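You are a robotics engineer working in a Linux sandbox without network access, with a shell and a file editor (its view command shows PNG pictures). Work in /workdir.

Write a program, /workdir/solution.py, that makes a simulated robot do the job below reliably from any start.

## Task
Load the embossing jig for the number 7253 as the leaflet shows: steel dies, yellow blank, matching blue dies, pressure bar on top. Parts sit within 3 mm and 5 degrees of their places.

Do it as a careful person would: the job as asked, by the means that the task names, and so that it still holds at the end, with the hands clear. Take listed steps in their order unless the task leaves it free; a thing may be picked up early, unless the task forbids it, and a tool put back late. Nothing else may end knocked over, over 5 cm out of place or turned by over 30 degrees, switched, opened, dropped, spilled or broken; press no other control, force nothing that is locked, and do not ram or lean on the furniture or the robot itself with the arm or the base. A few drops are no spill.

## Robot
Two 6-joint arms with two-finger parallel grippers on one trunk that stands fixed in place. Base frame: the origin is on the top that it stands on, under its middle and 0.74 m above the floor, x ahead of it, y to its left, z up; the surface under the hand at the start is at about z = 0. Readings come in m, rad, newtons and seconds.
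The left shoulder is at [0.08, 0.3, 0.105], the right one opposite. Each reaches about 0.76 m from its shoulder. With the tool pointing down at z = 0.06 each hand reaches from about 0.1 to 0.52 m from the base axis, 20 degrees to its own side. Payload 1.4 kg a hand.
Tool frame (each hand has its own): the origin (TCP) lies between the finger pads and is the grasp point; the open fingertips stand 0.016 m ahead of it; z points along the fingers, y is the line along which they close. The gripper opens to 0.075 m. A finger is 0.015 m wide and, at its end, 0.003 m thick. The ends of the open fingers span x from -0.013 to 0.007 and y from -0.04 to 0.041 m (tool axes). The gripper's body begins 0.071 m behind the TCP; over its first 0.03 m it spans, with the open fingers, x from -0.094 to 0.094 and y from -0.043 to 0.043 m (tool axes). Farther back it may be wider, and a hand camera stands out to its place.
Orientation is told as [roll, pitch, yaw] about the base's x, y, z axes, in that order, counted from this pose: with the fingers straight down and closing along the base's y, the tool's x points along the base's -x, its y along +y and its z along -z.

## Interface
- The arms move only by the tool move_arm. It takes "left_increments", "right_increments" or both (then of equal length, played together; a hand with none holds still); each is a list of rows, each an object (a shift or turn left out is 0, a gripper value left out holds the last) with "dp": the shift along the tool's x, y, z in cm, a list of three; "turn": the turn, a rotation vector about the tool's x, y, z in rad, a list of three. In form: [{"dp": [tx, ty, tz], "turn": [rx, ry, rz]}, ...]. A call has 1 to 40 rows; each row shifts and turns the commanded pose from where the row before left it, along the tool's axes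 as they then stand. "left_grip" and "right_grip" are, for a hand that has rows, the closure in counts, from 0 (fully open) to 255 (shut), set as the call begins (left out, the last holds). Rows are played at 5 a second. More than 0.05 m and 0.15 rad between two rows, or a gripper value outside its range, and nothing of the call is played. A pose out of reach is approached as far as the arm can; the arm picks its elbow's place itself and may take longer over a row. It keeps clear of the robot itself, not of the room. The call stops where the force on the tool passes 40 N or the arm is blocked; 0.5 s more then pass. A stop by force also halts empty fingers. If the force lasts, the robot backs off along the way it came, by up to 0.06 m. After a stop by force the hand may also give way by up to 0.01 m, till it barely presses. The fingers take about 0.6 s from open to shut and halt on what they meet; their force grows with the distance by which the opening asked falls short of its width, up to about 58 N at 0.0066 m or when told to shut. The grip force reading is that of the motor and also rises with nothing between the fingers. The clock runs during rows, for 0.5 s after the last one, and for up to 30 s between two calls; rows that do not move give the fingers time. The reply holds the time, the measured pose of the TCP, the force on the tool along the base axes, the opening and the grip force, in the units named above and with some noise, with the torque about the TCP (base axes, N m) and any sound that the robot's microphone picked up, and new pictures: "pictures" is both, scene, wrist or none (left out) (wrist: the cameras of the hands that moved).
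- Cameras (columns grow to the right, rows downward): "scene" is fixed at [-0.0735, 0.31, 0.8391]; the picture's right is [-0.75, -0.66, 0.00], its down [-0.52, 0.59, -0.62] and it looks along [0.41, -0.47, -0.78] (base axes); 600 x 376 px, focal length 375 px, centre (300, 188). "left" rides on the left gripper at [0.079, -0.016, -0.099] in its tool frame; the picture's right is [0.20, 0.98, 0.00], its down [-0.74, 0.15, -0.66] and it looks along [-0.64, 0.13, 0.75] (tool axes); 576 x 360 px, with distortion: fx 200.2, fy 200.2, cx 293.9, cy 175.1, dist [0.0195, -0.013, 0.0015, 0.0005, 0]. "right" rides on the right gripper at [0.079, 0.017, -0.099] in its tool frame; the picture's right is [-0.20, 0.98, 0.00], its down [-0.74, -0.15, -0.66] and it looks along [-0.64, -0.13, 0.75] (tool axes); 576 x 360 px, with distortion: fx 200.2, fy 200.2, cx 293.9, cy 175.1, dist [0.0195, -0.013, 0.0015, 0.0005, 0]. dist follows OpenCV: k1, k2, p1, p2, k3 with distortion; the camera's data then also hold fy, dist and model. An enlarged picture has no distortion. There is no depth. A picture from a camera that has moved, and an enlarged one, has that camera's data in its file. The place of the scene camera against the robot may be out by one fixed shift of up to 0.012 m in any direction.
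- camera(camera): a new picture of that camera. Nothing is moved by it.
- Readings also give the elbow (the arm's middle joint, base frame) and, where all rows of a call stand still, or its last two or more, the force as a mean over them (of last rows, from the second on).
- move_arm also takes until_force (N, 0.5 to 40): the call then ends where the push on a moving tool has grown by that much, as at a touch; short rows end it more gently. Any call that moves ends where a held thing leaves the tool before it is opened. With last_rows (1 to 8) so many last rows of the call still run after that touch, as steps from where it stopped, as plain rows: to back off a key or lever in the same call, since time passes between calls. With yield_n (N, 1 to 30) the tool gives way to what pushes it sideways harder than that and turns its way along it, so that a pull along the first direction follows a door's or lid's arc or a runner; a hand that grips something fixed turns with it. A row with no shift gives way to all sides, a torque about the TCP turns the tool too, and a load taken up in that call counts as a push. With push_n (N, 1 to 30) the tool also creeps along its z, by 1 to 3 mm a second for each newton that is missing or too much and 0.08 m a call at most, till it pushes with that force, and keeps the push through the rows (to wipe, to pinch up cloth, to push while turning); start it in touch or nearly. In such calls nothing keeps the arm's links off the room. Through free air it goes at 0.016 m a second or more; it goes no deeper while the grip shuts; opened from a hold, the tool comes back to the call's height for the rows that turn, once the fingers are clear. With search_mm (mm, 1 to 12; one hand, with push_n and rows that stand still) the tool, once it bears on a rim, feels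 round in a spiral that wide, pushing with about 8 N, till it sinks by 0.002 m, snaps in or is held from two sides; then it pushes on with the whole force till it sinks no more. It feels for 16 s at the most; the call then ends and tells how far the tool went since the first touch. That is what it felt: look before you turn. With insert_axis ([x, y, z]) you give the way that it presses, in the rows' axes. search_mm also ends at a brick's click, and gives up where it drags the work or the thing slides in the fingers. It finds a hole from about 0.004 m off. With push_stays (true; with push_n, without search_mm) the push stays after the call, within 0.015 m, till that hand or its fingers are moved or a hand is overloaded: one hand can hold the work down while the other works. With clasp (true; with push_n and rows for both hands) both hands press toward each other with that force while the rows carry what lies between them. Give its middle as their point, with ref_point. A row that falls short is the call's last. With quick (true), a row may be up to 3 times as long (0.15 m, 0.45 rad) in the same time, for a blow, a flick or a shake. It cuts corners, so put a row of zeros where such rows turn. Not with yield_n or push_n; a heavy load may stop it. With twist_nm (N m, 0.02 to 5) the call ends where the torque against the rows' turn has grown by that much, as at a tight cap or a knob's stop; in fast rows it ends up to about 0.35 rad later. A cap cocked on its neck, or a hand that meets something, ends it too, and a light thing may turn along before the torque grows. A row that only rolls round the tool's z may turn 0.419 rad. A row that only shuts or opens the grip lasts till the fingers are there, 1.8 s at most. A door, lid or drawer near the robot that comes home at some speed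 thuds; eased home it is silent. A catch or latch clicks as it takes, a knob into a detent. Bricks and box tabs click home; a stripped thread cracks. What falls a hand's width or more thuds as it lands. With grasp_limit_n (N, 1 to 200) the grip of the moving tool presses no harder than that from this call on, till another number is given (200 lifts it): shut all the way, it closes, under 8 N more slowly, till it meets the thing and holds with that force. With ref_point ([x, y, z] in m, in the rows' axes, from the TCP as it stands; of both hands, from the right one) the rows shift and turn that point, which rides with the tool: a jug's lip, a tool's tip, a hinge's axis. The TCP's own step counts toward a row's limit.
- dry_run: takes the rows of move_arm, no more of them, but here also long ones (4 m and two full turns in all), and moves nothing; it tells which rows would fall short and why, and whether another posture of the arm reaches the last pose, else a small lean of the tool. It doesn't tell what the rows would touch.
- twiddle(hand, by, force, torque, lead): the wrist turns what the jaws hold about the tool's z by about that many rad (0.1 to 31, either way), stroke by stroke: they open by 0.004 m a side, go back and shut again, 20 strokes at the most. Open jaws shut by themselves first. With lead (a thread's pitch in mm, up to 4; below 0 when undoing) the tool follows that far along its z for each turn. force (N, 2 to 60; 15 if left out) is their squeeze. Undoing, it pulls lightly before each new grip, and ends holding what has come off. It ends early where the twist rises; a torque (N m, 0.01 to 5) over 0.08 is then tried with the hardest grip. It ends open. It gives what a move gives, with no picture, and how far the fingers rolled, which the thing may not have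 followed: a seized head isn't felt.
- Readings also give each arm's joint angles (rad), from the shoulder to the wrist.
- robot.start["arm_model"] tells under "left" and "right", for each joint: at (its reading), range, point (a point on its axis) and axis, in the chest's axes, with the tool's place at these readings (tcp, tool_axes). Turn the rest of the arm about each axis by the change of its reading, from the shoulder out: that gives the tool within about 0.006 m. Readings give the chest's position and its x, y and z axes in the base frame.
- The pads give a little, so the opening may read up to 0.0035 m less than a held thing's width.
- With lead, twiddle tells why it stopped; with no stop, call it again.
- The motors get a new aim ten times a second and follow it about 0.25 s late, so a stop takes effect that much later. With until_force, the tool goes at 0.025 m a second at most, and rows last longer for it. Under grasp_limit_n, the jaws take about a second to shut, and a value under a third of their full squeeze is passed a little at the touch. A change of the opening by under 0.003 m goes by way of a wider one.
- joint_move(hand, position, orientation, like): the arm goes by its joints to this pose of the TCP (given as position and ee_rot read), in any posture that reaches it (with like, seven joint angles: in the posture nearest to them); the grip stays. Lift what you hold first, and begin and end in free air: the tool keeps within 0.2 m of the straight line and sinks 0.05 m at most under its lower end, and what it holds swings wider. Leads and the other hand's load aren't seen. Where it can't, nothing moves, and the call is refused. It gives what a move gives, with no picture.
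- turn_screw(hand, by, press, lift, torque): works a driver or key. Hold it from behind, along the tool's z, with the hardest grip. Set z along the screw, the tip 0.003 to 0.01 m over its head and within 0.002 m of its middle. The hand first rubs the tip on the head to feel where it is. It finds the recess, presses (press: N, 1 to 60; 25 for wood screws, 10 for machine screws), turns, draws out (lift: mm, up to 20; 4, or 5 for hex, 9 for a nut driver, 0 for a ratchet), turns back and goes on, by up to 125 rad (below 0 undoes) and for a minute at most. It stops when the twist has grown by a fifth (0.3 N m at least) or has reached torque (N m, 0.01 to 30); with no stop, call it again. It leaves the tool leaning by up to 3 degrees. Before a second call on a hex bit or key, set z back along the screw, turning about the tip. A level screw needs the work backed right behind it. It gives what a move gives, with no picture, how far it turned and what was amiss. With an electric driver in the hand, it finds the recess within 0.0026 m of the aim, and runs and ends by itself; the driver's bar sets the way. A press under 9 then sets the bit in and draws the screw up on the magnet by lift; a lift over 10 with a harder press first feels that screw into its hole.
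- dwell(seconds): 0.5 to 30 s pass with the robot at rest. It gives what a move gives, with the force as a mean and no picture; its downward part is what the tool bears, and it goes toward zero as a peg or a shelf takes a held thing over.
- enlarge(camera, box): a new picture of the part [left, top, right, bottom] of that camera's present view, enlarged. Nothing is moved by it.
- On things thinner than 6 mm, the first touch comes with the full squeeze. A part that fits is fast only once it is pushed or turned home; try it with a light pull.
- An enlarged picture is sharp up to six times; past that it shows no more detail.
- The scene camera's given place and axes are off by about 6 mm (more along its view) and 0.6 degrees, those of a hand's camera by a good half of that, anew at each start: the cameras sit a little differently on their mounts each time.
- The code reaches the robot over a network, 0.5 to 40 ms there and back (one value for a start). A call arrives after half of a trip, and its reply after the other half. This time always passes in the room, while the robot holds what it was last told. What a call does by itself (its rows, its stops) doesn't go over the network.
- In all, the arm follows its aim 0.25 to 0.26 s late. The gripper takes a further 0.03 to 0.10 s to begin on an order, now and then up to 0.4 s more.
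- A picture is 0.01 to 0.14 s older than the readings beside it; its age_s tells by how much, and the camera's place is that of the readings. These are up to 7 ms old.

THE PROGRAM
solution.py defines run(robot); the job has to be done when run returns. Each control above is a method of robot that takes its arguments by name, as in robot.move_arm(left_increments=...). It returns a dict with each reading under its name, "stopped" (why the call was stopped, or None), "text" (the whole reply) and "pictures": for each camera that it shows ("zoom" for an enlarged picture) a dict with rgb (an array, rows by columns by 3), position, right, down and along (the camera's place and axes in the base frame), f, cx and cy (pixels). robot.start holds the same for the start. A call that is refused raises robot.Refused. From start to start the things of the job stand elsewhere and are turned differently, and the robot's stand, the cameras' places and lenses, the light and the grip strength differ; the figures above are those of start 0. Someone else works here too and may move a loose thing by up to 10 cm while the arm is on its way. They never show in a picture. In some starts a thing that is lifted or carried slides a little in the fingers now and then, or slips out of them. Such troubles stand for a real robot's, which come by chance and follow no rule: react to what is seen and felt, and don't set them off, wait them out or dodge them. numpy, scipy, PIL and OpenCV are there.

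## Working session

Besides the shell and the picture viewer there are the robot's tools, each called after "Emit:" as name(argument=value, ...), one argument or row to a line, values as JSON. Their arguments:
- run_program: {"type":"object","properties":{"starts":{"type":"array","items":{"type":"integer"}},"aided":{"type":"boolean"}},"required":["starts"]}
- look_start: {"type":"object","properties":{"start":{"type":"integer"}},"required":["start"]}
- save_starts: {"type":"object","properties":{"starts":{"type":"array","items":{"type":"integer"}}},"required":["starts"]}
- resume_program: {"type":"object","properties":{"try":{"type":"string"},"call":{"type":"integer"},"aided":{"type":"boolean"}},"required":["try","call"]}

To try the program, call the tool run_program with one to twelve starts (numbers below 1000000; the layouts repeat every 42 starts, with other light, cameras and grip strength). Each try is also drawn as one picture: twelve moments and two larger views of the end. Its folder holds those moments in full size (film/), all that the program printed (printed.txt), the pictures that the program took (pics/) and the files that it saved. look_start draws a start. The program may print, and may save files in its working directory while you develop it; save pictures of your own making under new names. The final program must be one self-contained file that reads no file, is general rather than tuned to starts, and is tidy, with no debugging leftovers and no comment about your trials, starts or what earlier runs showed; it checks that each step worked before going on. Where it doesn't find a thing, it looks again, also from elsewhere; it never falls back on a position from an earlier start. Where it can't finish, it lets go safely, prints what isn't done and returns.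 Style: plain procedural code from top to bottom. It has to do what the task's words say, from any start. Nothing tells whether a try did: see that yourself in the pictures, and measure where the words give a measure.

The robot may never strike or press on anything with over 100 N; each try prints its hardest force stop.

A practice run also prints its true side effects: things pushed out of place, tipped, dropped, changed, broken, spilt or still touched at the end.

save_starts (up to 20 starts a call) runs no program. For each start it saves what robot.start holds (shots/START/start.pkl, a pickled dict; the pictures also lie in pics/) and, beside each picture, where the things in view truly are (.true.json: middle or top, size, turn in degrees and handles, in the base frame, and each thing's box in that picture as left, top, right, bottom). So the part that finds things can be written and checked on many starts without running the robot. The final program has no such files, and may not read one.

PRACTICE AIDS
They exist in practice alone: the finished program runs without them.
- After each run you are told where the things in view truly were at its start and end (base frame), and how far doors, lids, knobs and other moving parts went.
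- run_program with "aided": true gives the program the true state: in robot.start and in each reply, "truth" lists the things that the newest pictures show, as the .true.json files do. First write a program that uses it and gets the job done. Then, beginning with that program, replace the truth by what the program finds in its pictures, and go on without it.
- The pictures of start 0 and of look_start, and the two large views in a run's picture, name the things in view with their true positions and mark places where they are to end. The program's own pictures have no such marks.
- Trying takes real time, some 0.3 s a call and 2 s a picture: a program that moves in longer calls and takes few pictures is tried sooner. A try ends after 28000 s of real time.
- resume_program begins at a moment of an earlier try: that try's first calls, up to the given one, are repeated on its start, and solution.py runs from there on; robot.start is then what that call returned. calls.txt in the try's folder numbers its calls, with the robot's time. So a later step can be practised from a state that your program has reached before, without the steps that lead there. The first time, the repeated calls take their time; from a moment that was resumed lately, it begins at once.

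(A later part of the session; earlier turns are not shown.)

```bash
cd /workdir/dev; ls; wc -l src/*; cat build.sh; cat src/a_geometry.py
```

```text
build.sh
dbg.py
dry.pkl
e1.py
e10.py
e2.py
e3.py
e4.py
e5.py
e6.py
e7.py
e8.py
e9.py
ed.py
exp1.py
fit0.py
held.pkl
k.pkl
k1.py
k2.py
k3.py
k4.py
k5.py
kin.py
ld.py
mont.py
o1.png
o2.png
opt.py
opt2.py
plot.py
show.py
sol.py
solution_dbg_021.py
src
src_v1
src_v2
src_v3
src_v4
src_v5
st_0.pkl
st_1.pkl
st_10.pkl
st_11.pkl
st_15.pkl
st_16.pkl
st_17.pkl
st_2.pkl
st_20.pkl
st_21.pkl
st_21b.pkl
st_3.pkl
st_4.pkl
st_5.pkl
st_7.pkl
t1.py
t10.py
t11.py
t2.py
t3.py
t3b.py
t4.py
t5.py
t6.py
t7.py
t8.py
t9.py
u1.py
u10.py
u2.py
u3.py
u4.py
u5.py
u6.py
u7.py
u8.py
u9.py
util.py
v1.py
v2.py
v3.py
v4.py
v5.py
w1.py
w2.py
w3.py
x1.py
x2.py
y1.py
y2.py
y3.py
y4.py
y5.py
z1.py
z10.py
z11.py
z12.py
z13.py
z14.py
z15.py
z16.py
z17.py
z18.py
z19.py
z2.py
z20.py
z21.py
z22.py
z23.py
z24.py
z25.py
z26.py
z27.py
z3.py
z4.py
z5.py
z6.py
z7.py
z8.py
z9.py
  208 src/a_geometry.py
  443 src/b_vision.py
  215 src/c_motion.py
  444 src/d_plan.py
  234 src/e_job.py
  337 src/f_run.py
 1881 total
#!/bin/bash
# build.sh [extra dev files]
cd /workdir/dev; cat src/[a-z]_*.py > sol.py; cat sol.py "$@" > ../solution.py
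"""Loads the embossing jig: steel dies, yellow blank, blue dies, pressure bar.

The hand cameras find the things and measure their poses by fitting edge models to the pictures. Each part is
picked up, turned or handed over by way of the table where the arms need that, steered over its pins by sight
and lowered. Lengths are in metres, angles in radians, poses are 4 x 4 matrices in the base frame.
"""
from functools import lru_cache
from itertools import product
from types import SimpleNamespace

import cv2
import numpy as np
from scipy.spatial.transform import Rotation

# ---------------------------------------------------------------- the things
# A thing's frame has its origin under its middle. A part's x runs across it and its y along it, toward the top
# of the digit. The jig's x runs along it and its y away from the yellow stripe.

NUMBER, DIES = '7253', ('steel', 'blue')
ORDER = ['steel ' + d for d in NUMBER] + ['blank'] + ['blue ' + d for d in NUMBER] + ['bar']
SIZE = {'jig': (0.29, 0.1, 0.016), 'steel': (0.032, 0.068, 0.014), 'blue': (0.032, 0.068, 0.014),
        'blank': (0.045, 0.22, 0.001), 'bar': (0.018, 0.26, 0.014)}
COLOUR = {'jig': 'green', 'steel': 'grey', 'blue': 'blue', 'blank': 'yellow', 'bar': 'red'}
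SEAT = {'steel': 0.016, 'blank': 0.032, 'blue': 0.033, 'bar': 0.047}
FEET, BATTEN, RELIEF, PIN_TOP, POST_TOP = 0.005, 0.018, 0.002, 0.045, 0.066
# Holes as (y, radius); pins and posts as (x, y, radius, radius of the tip, top).
HOLES = {kind: [(0.02645, 0.0032), (-0.02553, 0.0022)] for kind in DIES}
HOLES['bar'] = [(0.117, 0.0055), (-0.117, 0.0055)]
PINS = [(x, y, radius, tip, PIN_TOP) for x in (-0.075, -0.025, 0.025, 0.075)
        for y, radius, tip in ((0.02645, 0.0027, 0.0017), (-0.02553, 0.00175, 0.001))]
PINS += [(x, 0.0, 0.00465, 0.0032, POST_TOP) for x in (-0.117, 0.117)]
# Outlines of the digits, anticlockwise, in tenths of a millimetre.
DIGITS = {
    '7': """102,149 -102,149 -102,100 45,100 2,33 -32,-29 -53,-94 -58,-149 3,-149 7,-103 18,-57 30,-25 52,21
            102,102""",
    '2': """-57,138 -73,127 -87,111 -97,88 -100,69 -44,65 -35,86 -24,99 -7,105 10,105 23,101 34,91 39,78 39,55
            32,38 23,26 3,6 -51,-38 -90,-84 -104,-109 -104,-149 103,-149 103,-104 -33,-104 -19,-79 9,-54 62,-11
            86,19 94,34 98,51 97,87 89,109 81,120 65,134 49,142 20,150 -25,148""",
    '5': """-88,149 -98,-16 -42,-16 -33,-7 -18,1 -9,3 15,1 30,-7 39,-18 46,-38 46,-57 38,-82 26,-94 10,-101
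            -11,-102 -32,-95 -41,-86 -50,-68 -106,-73 -101,-95 -93,-110 -76,-128 -47,-143 -17,-150 13,-150
            43,-142 71,-127 88,-109 98,-92 105,-69 106,-28 98,1 85,21 73,32 54,43 26,50 -4,49 -41,34 -36,106
            89,106 89,149""",
    '3': """12,150 -24,147 -56,137 -84,113 -93,98 -99,69 -45,65 -37,86 -25,97 -10,103 3,103 23,98 31,90 38,74
            36,49 22,33 8,27 -31,24 -31,-21 7,-21 32,-31 44,-48 45,-69 39,-86 23,-99 -5,-103 -30,-94 -42,-80
            -48,-63 -105,-67 -102,-85 -93,-106 -84,-119 -63,-136 -37,-146 -19,-150 29,-148 59,-139 76,-128
            89,-115 103,-80 104,-59 101,-41 88,-19 76,-9 44,5 76,23 87,36 96,63 96,83 84,115 67,132 45,143"""}
DIGITS = {d: np.array([p.split(',') for p in text.split()], float) / 1e4 for d, text in DIGITS.items()}

# ---------------------------------------------------------------- the arms
# Joints: turn of the base, shoulder, elbow, wrist pitch, wrist side tilt, roll.

HANDS = ('left', 'right')
SIDE = {'left': 1, 'right': -1}
BASE = {hand: np.array([0.06, 0.3 * SIDE[hand], 0.105]) for hand in HANDS}
SHOULDER, UPPER_ARM, FOREARM, KINK, WRIST = 0.02, 0.264, np.hypot(0.245, 0.06), np.arctan2(0.06, 0.245), 0.074
TOOL = np.array([0.044, 0.0, 0.1663])
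LIMITS = np.array([[-2.58, 2.58], [-1.536, 2.059], [KINK + 0.15, 3.054], [-1.536, 1.536], [-1.535, 1.535],
                   [-2.059, 2.059]])
DOWN = np.diag([-1.0, 1.0, -1.0])
FRICTION = np.radians([0.08, 0.42, 0.45, 0.17, 0.14, 0.15])
OPEN = 0.075


def rotation(vector):
    return cv2.Rodrigues(np.asarray(vector, float).reshape(3, 1))[0]


def turn_of(matrix):
    return Rotation.from_matrix(matrix[:3, :3]).as_rotvec()


def rx(angle):
    return rotation([angle, 0, 0])


def ry(angle):
    return rotation([0, angle, 0])


def rz(angle):
    return rotation([0, 0, angle])


def pose(axes=np.eye(3), place=(0, 0, 0)):
    result = np.eye(4)
    result[:3, :3], result[:3, 3] = axes, place
    return result


def inverse(frame):
    return pose(frame[:3, :3].T, -frame[:3, :3].T @ frame[:3, 3])


def apply(frame, points):
    return np.asarray(points, float) @ frame[:3, :3].T + frame[:3, 3]


def shifted(frame, shift):
    return pose(frame[:3, :3], frame[:3, 3] + shift)


def raised(frame, height):
    return shifted(frame, [0, 0, height])


def distance(a, b):
    return np.linalg.norm(a[:3, 3] - b[:3, 3])


def yaw_of(frame):
    return np.arctan2(frame[1, 0], frame[0, 0])


def tilt_of(frame):
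    return np.arccos(np.clip(frame[2, 2], -1, 1))


def lying(x, y, z, yaw):
    return pose(rz(yaw), [x, y, z])


def wrap(angle):
    return (angle + np.pi) % (2 * np.pi) - np.pi


def unit(vectors):
    return vectors / (np.linalg.norm(vectors, axis=-1, keepdims=True) + 1e-12)


def ramp(value, zero, one):
    return np.clip((value - zero) / (one - zero), 0, 1)


def kind_of(name):
    return name.split()[0]


def corners(name, margin=0.0):
    width, length, height = SIZE[kind_of(name)]
    return np.array(list(product((-width / 2 - margin, width / 2 + margin),
                                 (-length / 2 - margin, length / 2 + margin), (0, height))))


def middle_of(name):
    return pose(place=[0, 0, SIZE[kind_of(name)][2] / 2])


def flips(name, frame):
    """The four poses of a part that fill the same box."""
    return [frame @ middle_of(name) @ pose(np.diag(signs)) @ inverse(middle_of(name))
            for signs in ((1, 1, 1), (-1, -1, 1), (1, -1, -1), (-1, 1, -1))]


def face_up(frame):
    """Which face of a thing at this pose is uppermost: 1, 2, 3 for its x, y, z, below zero for the opposite ones."""
    axis = int(abs(frame[2, :3]).argmax())
    return (axis + 1) * int(np.sign(frame[2, axis]))


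@lru_cache(None)
def stance(name, face):
    """A frame like a thing's own, and its size in it, for the thing standing with this face up."""
    size, up = np.array(SIZE[kind_of(name)]), np.eye(3)[abs(face) - 1] * np.sign(face)
    across = np.eye(3)[0 if abs(face) == 3 else 2]
    axes = np.c_[across, np.cross(up, across), up]
    return pose(axes, middle_of(name)[:3, 3] - up * size[abs(face) - 1] / 2), abs(size @ axes)


def foot_of(name, frame):
    return frame @ stance(name, face_up(frame))[0]


def settled(name, frame, z):
    """The pose at which a thing stands level, at height z, on the face that is lowest now."""
    foot = foot_of(name, frame)
    return lying(*foot[:2, 3], z, yaw_of(foot)) @ inverse(foot) @ frame


def slots(name):
    """The poses in the jig's frame that are right for a part."""
    kind = kind_of(name)
    if kind in DIES:
        return [lying(0.05 * (NUMBER.index(name[-1]) - 1.5), 0, SEAT[kind], 0)]
    return [lying(0, 0, SEAT[kind], yaw) for yaw in (np.pi / 2, -np.pi / 2)]


def forward(hand, joints):
    base, shoulder, elbow, wrist, side, roll = joints
    forearm, pitch = shoulder + elbow - KINK, shoulder + elbow + wrist - np.pi
    out = SHOULDER + UPPER_ARM * np.sin(shoulder) + FOREARM * np.sin(forearm) - WRIST * np.sin(pitch)
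    up = UPPER_ARM * np.cos(shoulder) + FOREARM * np.cos(forearm) - WRIST * np.cos(pitch)
    axes = rz(base) @ ry(pitch) @ rx(side) @ rz(roll) @ DOWN
    return pose(axes, BASE[hand] + [out * np.cos(base), out * np.sin(base), up] + axes @ TOOL)


def joints_for(hand, tool):
    """The joints for a tool pose; beyond its reach the arm is stretched toward it."""
    wrist = tool[:3, 3] - tool[:3, :3] @ TOOL - BASE[hand]
    base = np.arctan2(wrist[1], wrist[0])
    axes = rz(-base) @ tool[:3, :3] @ DOWN
    side, pitch = -np.arcsin(np.clip(axes[1, 2], -1, 1)), np.arctan2(axes[0, 2], axes[2, 2])
    out, up = np.hypot(wrist[0], wrist[1]) - SHOULDER + WRIST * np.sin(pitch), wrist[2] + WRIST * np.cos(pitch)
    bend = np.arccos(np.clip((out ** 2 + up ** 2 - UPPER_ARM ** 2 - FOREARM ** 2) / (2 * UPPER_ARM * FOREARM), -1, 1))
    shoulder = np.arctan2(out, up) - np.arctan2(FOREARM * np.sin(bend), UPPER_ARM + FOREARM * np.cos(bend))
    return np.array([base, shoulder, bend + KINK, np.pi + pitch - shoulder - bend - KINK, side,
                     np.arctan2(axes[1, 0], axes[1, 1])])
```

```bash
cd /workdir/dev; cat src/b_vision.py
```

```text
# ---------------------------------------------------------------- pictures

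def picture_pose(picture):
    u, _, vt = np.linalg.svd(np.array([picture['right'], picture['down'], picture['along']], float).T)
    return pose(u @ vt, picture['position'])


def make_view(picture, camera_pose, cast):
    """A picture with its camera and a map for each colour; the table sets the white balance, kept in cast."""
    rgb = picture['rgb'].astype(np.float32)
    log = np.log(cv2.GaussianBlur(rgb, (0, 0), 0.7) + 6)
    u, v, light = log[..., 0] - log[..., 1], log[..., 2] - log[..., 1], log.mean(2)
    wood = (u > 0.15) & (u < 0.6) & (v < -0.15) & (v > -0.65) & (log[..., 1] > 3.6)
    if wood.mean() > 0.3:
        cast[:] = np.clip([np.median(u[wood]) - 0.33, np.median(v[wood]) + 0.38], -0.1, 0.1)
    u, v = u - cast[0], v - cast[1]
    light = light - (np.median(light[wood]) if wood.mean() > 0.08 else np.log(100))
    neutral = ramp(np.maximum(abs(u - 0.02), abs(v + 0.03)), 0.22, 0.13)
    maps = {'green': ramp(-u - v, 0.1, 0.24) * ramp(u, 0.14, 0.02) * ramp(v, -0.7, -0.55),
            'yellow': ramp(v, -0.6, -0.85) * ramp(u, 0.5, 0.38) * ramp(light, -0.35, -0.1),
            'red': ramp(u + 0.85 * v, 0.18, 0.4) * ramp(u, 0.3, 0.45),
            'blue': ramp(v - u, 0.25, 0.55),
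            'grey': neutral * ramp(light, 0.5, 0.25),
            'white': neutral * ramp(light, 0.15, 0.45),
            'table': ramp(u, 0.14, 0.22) * ramp(v, -0.14, -0.24) * ramp(v, -0.8, -0.65) * ramp(u + 0.85 * v, 0.3, 0.18)}
    return SimpleNamespace(rgb=rgb, maps={name: m.astype(np.float32) for name, m in maps.items()}, pose=camera_pose,
                           f=picture['f'], centre=np.array([picture['cx'], picture['cy']]),
                           clear=np.ones(rgb.shape[:2], np.float32))


def project(view, points):
    local = (np.asarray(points) - view.pose[:3, 3]) @ view.pose[:3, :3]
    return view.f * local[..., :2] / np.maximum(local[..., 2:], 1e-3) + view.centre


def sample(image, pixels):
    at = np.clip(pixels - 0.5, -1e4, 1e4).astype(np.float32)
    return cv2.remap(image, at[..., 0], at[..., 1], cv2.INTER_LINEAR)


def cover(view, points):
    """Marks what a convex body hides in the picture."""
    local = (points - view.pose[:3, 3]) @ view.pose[:3, :3]
    pixels = np.clip(project(view, points[local[:, 2] > 0.005]), -2e4, 2e4).astype(np.int32)
    if len(pixels) > 2:
        cv2.fillConvexPoly(view.clear, cv2.convexHull(pixels), 0)


def cover_hand(view, tool, opening):
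    """Marks what the fingers and the gripper's body hide. A finger's front edge stands back from its pad."""
    sections = [(0.0165, -0.009, 0.0075, 0.0045, 0), (-0.005, -0.016, 0.010, 0.008, 0),
                (-0.052, -0.04, 0.015, 0.026, 0.003), (-0.078, -0.09, 0.015, 0.026, 0.0035)]
    for side, pair in product((-1, 1), zip(sections, sections[1:])):
        cover(view, apply(tool, [(x, side * (opening / 2 + y), z) for z, back, front, thick, recess in pair
                                 for x, y in ((back, 0), (back, thick), (front, recess), (front, thick))]))
    cover(view, apply(tool, list(product((-0.09, 0.02), (-0.05, 0.05), (-0.073, -0.16)))))


# ---------------------------------------------------------------- edge models and their fit

def trace(polygon, z, step, trim=0.0):
    """Points along an anticlockwise polygon, with their outward normals."""
    points, normals = [], []
    for a, b in zip(polygon, np.roll(polygon, -1, 0)):
        length, along = np.linalg.norm(b - a) - 2 * trim, unit(b - a)
        count = max(1, round(length / step))
        for s in trim + (np.arange(count) + 0.5) / count * length:
            points.append([*(a + along * s), z])
            normals.append([along[1], -along[0], 0])
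    return np.array(points), np.array(normals)


def rectangle(width, length):
    return np.array([(-1, -1), (1, -1), (1, 1), (-1, 1)]) * [width / 2, length / 2]


@lru_cache(None)
def outlines(name, face):
    """The edges of the face that is up, in the frame of that stance, and the markings on the thing's own top."""
    kind = kind_of(name)
    (width, length, tall), height = stance(name, face)[1], SIZE[kind][2]
    lines = {'top': trace(rectangle(width, length), tall, 0.002 if kind in DIES else 0.003, min(0.004, width / 4))}
    if kind == 'jig':
        lines['stripe'] = trace(rectangle(0.2, 0.006) + [0, -0.045], height, 0.003, 0.001)
    if kind in HOLES:
        ring = np.array([[np.cos(a), np.sin(a), 0] for a in np.arange(20) * np.pi / 10])
        lines['holes'] = (np.vstack([[0, y, height] + radius * ring for y, radius in HOLES[kind]]),
                          np.vstack([-ring, -ring]))
    if kind == 'steel':
        lines['digit'] = trace(DIGITS[name[-1]], height + RELIEF, 0.0015)
    if kind == 'blue':
        points, normals = trace(DIGITS[name[-1]], height, 0.0015, 0.0002)
        lines['digit'] = (points + 0.001 * normals, -normals)
    return lines


def flat_edge(points, normals, colour, rule):
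    return points, np.cross([0, 0, 1], normals), normals, colour, rule


def body_edges(name, face, eye):
    """The outline of a thing's body, and the creases within it, for an eye in the frame of its stance."""
    colour, rounding = COLOUR[kind_of(name)], 0.0012 if name == 'jig' else 0.0
    points, normals = outlines(name, face)['top']
    ahead, tangents = ((eye - points) * normals).sum(1), np.cross([0, 0, 1], normals)
    near, rim = ahead > 0, points - rounding * (normals + [0, 0, 1])
    rim[near, 2] = 0.0003 if kind_of(name) in DIES else 0.6 * rounding
    out = unit(np.cross(tangents, rim - eye))
    out *= np.sign((out * (normals + np.outer(np.where(near, -1, 1), [0, 0, 1]))).sum(1))[:, None]
    rim += rounding * out
    apart = ahead * points[:, 2] > 0.002 * np.linalg.norm(eye - points, axis=1)
    apart &= kind_of(name) not in DIES or face != 3
    found = [(rim[part], tangents[part], out[part], colour, rule) for part, rule in ((~near, 'rim'), (near, 'foot'))]
    found.append(flat_edge((points - 0.3 * rounding * (normals + [0, 0, 1]))[apart], normals[apart], colour, 'crease'))
    width, length, tall = stance(name, face)[1]
    for corner in rectangle(width, length) if abs(face) < 3 else []:
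        if np.prod((eye[:2] - corner) * corner) < 0:
            upright = np.array([[*corner, z] for z in np.arange(0.003, tall - 0.002, 0.001)])
            out = unit(np.cross([0, 0, 1], upright - eye))
            found.append((upright, 0 * out + [0, 0, 1], out * np.sign(out[0, :2] @ np.sign(corner)), colour, 'foot'))
    return found


def facing(name, eye):
    """1 if an eye in a thing's frame has a fair view of its top, -1 if of its underside, else 0."""
    slope = unit(eye - middle_of(name)[:3, 3])[2]
    return int(np.sign(slope)) * (abs(slope) > 0.3)


def edges(name, frame, eye, pinned):
    """What a thing shows to an eye, in its frame: (points, tangents, normals away from the colour, colour, rule)."""
    kind, face, eye = kind_of(name), face_up(frame), apply(inverse(frame), eye)
    lines, foot, side = outlines(name, face), stance(name, face)[0], facing(name, eye)
    found = [(apply(foot, points), tangents @ foot[:3, :3].T, normals @ foot[:3, :3].T, colour, rule)
             for points, tangents, normals, colour, rule in body_edges(name, face, apply(inverse(foot), eye))]
    if kind == 'jig':
        found.append(flat_edge(*lines['stripe'], 'yellow', 'rim'))
    for cut in ['holes'] * (kind in HOLES and not pinned) + ['digit'] * (kind == 'blue') if side else []:
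        found.append(flat_edge(lines[cut][0] * [1, 1, side > 0], lines[cut][1], COLOUR[kind], 'hole'))
    if kind == 'steel' and face == 3:
        points, normals = lines['digit']
        far = ((eye - points) * normals).sum(1) < 0.1 * eye[2]
        found.append(flat_edge(points[far], normals[far], 'white', 'rim'))
    return found


def hidden(points, eye, name, frame):
    """Which points a part at this frame hides from the eye."""
    box = corners(name, 0.0015)
    start, end = apply(inverse(frame), points), apply(inverse(frame), eye)
    times = (np.array([box.min(0), box.max(0) + [0, 0, 0.001]])[:, None] - start) / (end - start + 1e-9)
    return np.maximum(times.min(0).max(1), 0) < np.minimum(times.max(0).min(1), 1)


def seek(view, pixels, normals, colour, rule, reach):
    """How far along its normal each edge lies in the picture, and how sure that is."""
    steps = np.arange(-np.ceil(reach) - 4, np.ceil(reach) + 4.01, 0.5)
    at = pixels[:, None] + normals[:, None] * steps[None, :, None]
    rgb, member = sample(view.rgb, at), sample(view.maps[colour], at)
    inner, outer, light = member[:, 3:-13], member[:, 13:-3], rgb.mean(2) + 8
    slope, drop = np.linalg.norm(rgb[:, 9:-7] - rgb[:, 7:-9], axis=2), np.log(light[:, 4:-12] / light[:, 12:-4])
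    if rule == 'hole':
        likely = np.maximum(inner, ramp(drop, 0.5, 1) * 0.6) * ramp(drop, 0.05, 0.3)
    elif rule == 'crease':
        likely = inner * ramp(abs(drop), 0.03, 0.2)
    elif (colour, rule) == ('grey', 'foot'):
        likely = ramp(-drop, 0.05, 0.3) * (1 - outer)
    else:
        likely = inner * (1 - outer)
    if reach < 3.5 and rule in ('rim', 'foot'):
        likely = np.maximum(likely, 0.4)
    steps, contrast = steps[8:-8], slope / (light[:, 8:-8] + 20)
    peak = np.zeros(slope.shape, bool)
    peak[:, 1:-1] = (slope[:, 1:-1] >= slope[:, :-2]) & (slope[:, 1:-1] > slope[:, 2:]) & (contrast[:, 1:-1] > 0.03)
    score = peak * likely * np.sqrt(np.minimum(contrast, 0.5)) * np.exp(-0.7 * (steps / reach) ** 2)
    row, best = np.arange(len(score)), np.clip(score.argmax(1), 2, len(steps) - 3)
    hump = np.stack([slope[row, best + d] for d in range(-2, 3)], 1)
    hump = np.maximum(hump - 0.5 * hump[:, 2:3], 0) + 1e-9
    sure = (score[row, best] > 0) * likely[row, best] * ramp(contrast[row, best], 0.02, 0.12)
    return steps[best] + 0.5 * hump @ np.arange(-2, 3) / hump.sum(1), sure


def visible(view, points, screens):
    seen = sample(view.clear, project(view, points)[None])[0] > 0.99
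    for name, frame in screens.items():
        if name != 'jig' and seen.any():
            seen &= ~hidden(points, view.pose[:3, 3], name, frame)
    return seen


def slopes_at(view, points, across, frame):
    """How far points of a thing move along these directions of the picture as it is shifted and turned."""
    local = (points - view.pose[:3, 3]) @ view.pose[:3, :3]
    shift = np.c_[across, -(across * local[:, :2]).sum(1) / local[:, 2]] * view.f / local[:, 2:] @ view.pose[:3, :3].T
    return np.c_[shift, np.cross(points - frame[:3, 3], shift)]


def pin_rows(view, frame, reach, screens):
    """Rows like those of the edges, for the bright tops of the jig's pins and posts."""
    eye, rows = apply(inverse(frame), view.pose[:3, 3]), [np.zeros((0, 9))]
    for x, y, radius, tip, top in PINS:
        centre, slant = apply(frame, [[x, y, top]]), (eye[:2] - [x, y]) / (eye[2] - top)
        scale, step = view.f / np.linalg.norm(centre - view.pose[:3, 3]), radius / 6
        if np.linalg.norm(slant) > 1.8 or radius * scale < 2.5 or not visible(view, centre, screens)[0]:
            continue
        span, cell = min(max(reach / scale, 0.0015), 0.012), ground((0, 0), (12 * step,) * 2, step, 0)[..., :2]
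        shaft = np.min([np.linalg.norm(cell - slant * depth, axis=2) for depth in np.arange(1, 8) * radius], 0) - radius
        cap = np.linalg.norm(cell, axis=2) - tip
        ring = (np.minimum(shaft, cap) > step) & (cap < 5 * step) & (cell @ unit(slant) < tip)
        grid = apply(frame, ground((x, y), (span + 12 * step,) * 2, step, top))
        match = cv2.matchTemplate(np.log(sample(view.rgb, project(view, grid)).min(2) + 20),
                                  np.float32((cap < 0) / (cap < 0).sum() - ring / ring.sum()), cv2.TM_CCORR)
        grid = grid[12:-12, 12:-12]
        score = match * np.exp(-0.3 * (np.linalg.norm(grid - centre, axis=2) / span) ** 2)
        peak = np.maximum(score - 0.9 * score.max(), 0) + 1e-9
        offset = project(view, np.tensordot(peak, grid, 2) / peak.sum()) - project(view, centre[0])
        loose = max(1, 0.0012 * scale / reach)
        rows.append(np.c_[slopes_at(view, centre[[0, 0]], np.eye(2), frame) / loose / 2, offset / loose / 2,
                          [ramp(match.max(), 0.1, 0.35)] * 2, [20, 20]])
    return np.vstack(rows)


def edge_rows(view, name, frame, reach, riders, screens, pinned):
    """For each visible edge point: how a motion of the thing shifts it in the picture, its offset, its weight."""
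    pieces = {name: frame, **{part: frame @ seat for part, seat in riders.items()}}
    rows = [pin_rows(view, frame, reach, {**pieces, **screens}) if name == 'jig' else np.zeros((0, 9))]
    for piece, where in pieces.items():
        others = {other: there for other, there in {**pieces, **screens}.items() if other != piece}
        for points, tangents, normals, colour, rule in edges(piece, where, view.pose[:3, 3], pinned or piece != name):
            seen = visible(view, apply(where, points), others) if len(points) else []
            if not any(seen):
                continue
            world, axes = apply(where, points[seen]), where[:3, :3].T
            pixels = project(view, world)
            along = unit(project(view, world + 1e-4 * tangents[seen] @ axes) - pixels)
            across = np.c_[along[:, 1], -along[:, 0]]
            across *= np.sign(((project(view, world + 1e-4 * normals[seen] @ axes) - pixels) * across).sum(1))[:, None]
            rows.append(np.c_[slopes_at(view, world, across, frame), np.transpose(seek(view, pixels, across, colour, rule, reach)),
                              np.full(len(world), 0.5 if rule == 'foot' or (rule, piece) == ('crease', 'jig') else 1)])
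    return np.vstack(rows)


def match_edges(views, name, guess, spread, doubt, riders, screens, pinned):
    """Draws a thing's edges onto those in the pictures, from coarse to fine."""
    frame, axes = guess.copy(), np.kron(np.eye(2), guess[:3, :3])
    prior = axes @ np.diag(1 / np.square(spread)) @ axes.T
    scales = [view.f / np.linalg.norm(view.pose[:3, 3] - guess[:3, 3]) for view in views]
    for level in doubt * 0.65 ** np.arange(int(np.log(doubt * max(scales) / 2) / np.log(1 / 0.65)) + 3):
        reaches = [np.clip(level * scale, 2, 40) for scale in scales]
        blocks = [edge_rows(view, name, frame, reach, riders, screens, pinned) for view, reach in zip(views, reaches)]
        rows, reach = np.vstack(blocks), np.repeat(reaches, [len(block) for block in blocks])
        if len(rows) < 30:
            return SimpleNamespace(pose=guess, quality=0.0, ends=0.0)
        slopes, offsets, sure, worth = rows[:, :6], *rows[:, 6:].T
        done, step = np.r_[frame[:3, 3] - guess[:3, 3], turn_of(frame[:3, :3] @ guess[:3, :3].T)], np.zeros(6)
        for width in (0.6, 0.4, 0.3, 0.3, 0.3):
            weight = sure * worth / (1 + ((offsets - slopes @ step) / (width * reach)) ** 2) ** 2 * 4 / reach ** 2
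            information = slopes.T @ (slopes * weight[:, None])
            step = np.linalg.solve(information + prior, slopes.T @ (weight * offsets) - prior @ done)
        frame = pose(rotation(step[3:]) @ frame[:3, :3], frame[:3, 3] + step[:3])
    good, worth = (sure > 0.2) & (abs(offsets - slopes @ step) < 1), np.minimum(worth, 8)
    ends = worth * (abs(slopes[:, :3] @ frame[:3, :2]).argmax(1) == (name != 'jig'))
    return SimpleNamespace(pose=frame, quality=np.average(good, weights=worth), ends=(good @ ends + 0.5) / (ends.sum() + 1),
                           error=np.linalg.inv(information + np.eye(6)))


def fit(views, name, guess, spread, doubt, riders={}, screens={}, pinned=False):
    """The pose near the guess at which a thing's edges lie on those in the pictures, and the share of them that do.

    spread is how far it may be shifted along and turned about the guess's axes, doubt how far its edges may be.
    riders are parts that sit on the thing (in its frame), screens are parts that may hide it. A pinned part
    has pins in its holes. A long thing whose sides fit is slid along them till its ends fit too.
    """
    first = best = match_edges(views, name, guess, spread, doubt, riders, screens, pinned)
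    if kind_of(name) not in DIES and first.quality > 0.5:
        for shift in (0.008, -0.008, 0.018, -0.018, 0.03, -0.03):
            if best.ends < 0.48:
                slid = shifted(first.pose, shift * first.pose[:3, int(name != 'jig')])
                found = match_edges(views, name, slid, spread, 0.006, riders, screens, pinned)
                best = found if found.ends > max(best.ends, 0.3) + 0.1 and found.quality > first.quality - 0.02 else best
    if name == 'jig':
        best.quality *= 0.6 + 0.4 * ramp(best.ends, 0.3, 0.5)
    return best


# ---------------------------------------------------------------- finding things in a picture

def ground(centre, half, step, z):
    """A grid of points on a level plane; its rows run along y and its columns along x."""
    x, y = (c + np.arange(-round(h / step), round(h / step) + 1) * step for c, h in zip(centre, half))
    return np.dstack([*np.meshgrid(x, y), np.full((len(y), len(x)), z)])


def disc(diameter):
    return cv2.getStructuringElement(cv2.MORPH_ELLIPSE, (diameter | 1,) * 2)


def overhead(view, image, grid):
    """An image of the view as it lies on the grid, without what is hidden or seen too flat."""
    rays = grid - view.pose[:3, 3]
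    steep = -rays[..., 2] > 0.3 * np.linalg.norm(rays, axis=2)
    return sample(image * view.clear, project(view, grid)) * steep


def long_guesses(view, name, z):
    """Poses of the patches that have the colour and the size of the jig, the blank or the bar."""
    grid = ground((0.4, 0), (0.6, 1.0), 0.002, z + SIZE[name][2] / 2)
    patch = (overhead(view, view.maps[COLOUR[name]], grid) > 0.5).astype(np.uint8)
    patch = cv2.morphologyEx(patch, cv2.MORPH_CLOSE, disc(9))
    guesses, (short, long) = [], sorted(SIZE[name][:2])
    for contour in cv2.findContours(patch, cv2.RETR_EXTERNAL, cv2.CHAIN_APPROX_SIMPLE)[0]:
        (x, y), (a, b), angle = cv2.minAreaRect(grid[contour[:, 0, 1], contour[:, 0, 0], :2].astype(np.float32))
        if 0.8 < max(a, b) / long < 1.3 and 0.7 * short < min(a, b) < 1.25 * short + 0.025:
            yaw = np.radians(angle) + (0 if (a > b) == (name == 'jig') else np.pi / 2)
            guesses.append(lying(x, y, z, yaw))
    return guesses


def shows_stripe(view, frame):
    """Whether the yellow stripe shows on the side where a jig at this pose has it, and not on the other."""
    band = ground((0, -0.045), (0.094, 0.002), 0.002, SIZE['jig'][2])
    own, other = (overhead(view, view.maps['yellow'], apply(frame, band * [1, side, 1])).mean() for side in (1, -1))
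    return own > 0.08 + 3 * other


def turned_patch(polygon, degrees, step, half):
    """A picture, 2 * half + 1 pixels wide, of a polygon turned about its middle."""
    points = polygon @ rz(np.radians(degrees))[:2, :2].T / step + half
    return cv2.fillPoly(np.zeros((2 * half + 1,) * 2, np.float32), [np.round(points * 16).astype(np.int32)], 1.0, shift=4)


def die_spots(view, kind):
    """Places within the arms' reach where a patch of a die's size and colour lies on the bare table."""
    grid, maps = ground((0.42, 0), (0.42, 1.05), 0.003, 0.012), view.maps
    shade = np.minimum(maps['grey'] + maps['white'], 1) if kind == 'steel' else maps['blue']
    body, table, score = overhead(view, shade, grid), overhead(view, maps['table'], grid), 0
    for degrees in range(0, 180, 15):
        top, gap, wide = (turned_patch(rectangle(0.026 + more, 0.06 + more), degrees, 0.003, 20)
                          for more in (0, 0.024, 0.04))
        around = cv2.filter2D(table, -1, (wide - gap) / (wide - gap).sum())
        score = np.maximum(score, cv2.filter2D(body, -1, top / top.sum()) * ramp(around, 0.5, 0.85))
    score *= np.min([np.linalg.norm(grid[..., :2] - base[:2], axis=2) for base in BASE.values()], 0) < 0.8
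    score, spots = score * (score >= cv2.dilate(score, disc(13))), []
    while score.max() > 0.35 and len(spots) < 6:
        spots.append(grid.reshape(-1, 3)[score.argmax()] * [1, 1, 0])
        score *= np.linalg.norm(grid - spots[-1], axis=2) > 0.04
    return spots


def pattern_size(kind):
    """The size of a pixel of a thing's pattern, and how many of them lie on each side of its middle."""
    step = 0.001 if kind in DIES else 0.002
    return step, round(np.hypot(*SIZE[kind][:2]) / 2 / step) + 6


@lru_cache(None)
def pattern(name, face, degrees):
    """A picture of the face that is up: high on the body, low around it and on a die's digit."""
    kind = kind_of(name)
    (step, half), (width, length, _) = pattern_size(kind), stance(name, face)[1]
    top, mask = (turned_patch(rectangle(width + more, length + more), degrees, step, half) for more in (-step, 12 * step))
    if (kind, face) in (('steel', 3), ('blue', 3), ('blue', -3)):
        digit = DIGITS[name[-1]] * [1, np.sign(face)]
        top -= turned_patch(digit, degrees, step, half) * (2 if kind == 'steel' else 1.5)
    top = cv2.GaussianBlur(top, (0, 0), 1.0)
    top = (top - top[mask > 0].mean()) * mask
    return top / np.linalg.norm(top)


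def best_match(view, names, guess, reach, turns, others={}):
    """(score, name, pose) for the name, shift and turn (in degrees) of the guess that match the picture best.

    others are known parts of the same colour; they count for less.
    """
    kind, eye, face = kind_of(names[0]), view.pose[:3, 3], face_up(guess)
    (step, half), (foot, size) = pattern_size(kind), stance(names[0], face)
    grid = ground((0, 0), (reach + half * step,) * 2, step, size[2] + (kind == 'steel') * RELIEF / 2)
    world, grid = apply(guess @ foot, grid), grid[half:-half, half:-half, :2]
    body = overhead(view, view.maps[COLOUR[kind]], world)
    if kind == 'blue':
        blue = overhead(view, view.rgb[..., 2], world)
        top = np.percentile(blue[body > 0.5], 70) if (body > 0.5).any() else 255
        body = body * ramp(blue, 0.4 * top + 1, 0.9 * top + 2)
    else:
        body = body - overhead(view, view.maps['white' if kind == 'steel' else 'table'], world)
    for other, frame in others.items():
        body[hidden(2 * world.reshape(-1, 3) - eye, eye, other, frame).reshape(body.shape)] *= 0.4
    ranked, near = [], 1 - 1.5 * np.linalg.norm(grid, axis=2)
    for name, degrees in product(names, turns):
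        match = near * cv2.matchTemplate(body.astype(np.float32), pattern(name, face, degrees), cv2.TM_CCORR)
        ranked.append((match.max(), name, degrees, *grid.reshape(-1, 2)[match.argmax()]))
    score, name, degrees, x, y = max(ranked)
    return score, name, guess @ foot @ lying(x, y, 0, np.radians(degrees)) @ inverse(foot)


@lru_cache(None)
def marking(name):
    """A grid on a die's top and how light the die is there: a bright digit, or a dark digit and dark holes."""
    blue = kind_of(name) == 'blue'
    grid = ground((0, 0), (0.013, 0.031 if blue else 0.018), 0.0005, 0.014 if blue else 0.0155)
    shape = cv2.fillPoly(np.zeros(grid.shape[:2], np.float32),
                         [np.round((DIGITS[name[-1]] - grid[0, 0, :2]) * 2000).astype(np.int32)], 1.0)
    if blue:
        shape = -cv2.dilate(shape, disc(5))
        for y, radius in HOLES['blue']:
            shape[np.linalg.norm(grid[..., :2] - [0, y], axis=2) < radius] = -1
    return grid, cv2.GaussianBlur(shape, (0, 0), 1.5)


def read_digit(view, kind, frame):
    """(agreement, name, pose) for the digit that a die shows, and the way round at which the die then lies."""
    readings = [(0.0, kind, frame)]
    for digit, turned in product(NUMBER, flips(kind, frame)):
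        grid, shape = marking(f'{kind} {digit}')
        side = facing(kind, apply(inverse(turned), view.pose[:3, 3]))
        pixels = project(view, apply(turned, grid * [1, 1, side > 0]))
        seen = sample(view.clear, pixels) > 0.99
        if seen.mean() > 0.6 and (side > 0 or (side, kind) == (-1, 'blue')):
            channel = 2 if kind == 'blue' or face_up(turned) == 3 else 0
            light, shape = sample(view.rgb[..., channel], pixels)[seen], shape[seen]
            readings.append((unit(light - light.mean()) @ unit(shape - shape.mean()), f'{kind} {digit}', turned))
    return max(readings, key=lambda reading: reading[0])


def fingertip(view, point):
    """The direction, in the camera's axes, of a fingertip that shows against the table near this point."""
    size = int(0.016 * view.f / np.linalg.norm(point - view.pose[:3, 3]))
    left, top = np.maximum(project(view, point) - size, 0).astype(int)
    window = np.s_[top:top + 2 * size, left:left + 2 * size]
    table, warmth = view.maps['table'][window] > 0.5, view.rgb[window][..., 0] - view.rgb[window][..., 2]
    if table.mean() < 0.4:
        return None
    cool = cv2.resize(warmth, None, fx=4, fy=4, interpolation=cv2.INTER_CUBIC) < 0.55 * np.median(warmth[table])
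    labels = cv2.connectedComponents(cool.astype(np.uint8))[1]
    rows, columns = np.nonzero(labels == 1 + np.bincount(labels[-1], minlength=2)[1:].argmax())
    millimetre = size / 4
    widths = [np.sum(rows == rows.min(initial=10000) + int(depth * millimetre)) / millimetre for depth in (1, 4, 7)]
    if not (2.5 < widths[0] < 5 and 5 < widths[1] < 8.5 and 7.5 < widths[2] < 12.5):
        return None
    pixel = [left + (columns[rows < rows.min() + 1.3 * millimetre].mean() + 0.5) / 4, top + rows.min() / 4]
    return unit(np.r_[(pixel - view.centre) / view.f, 1])
```

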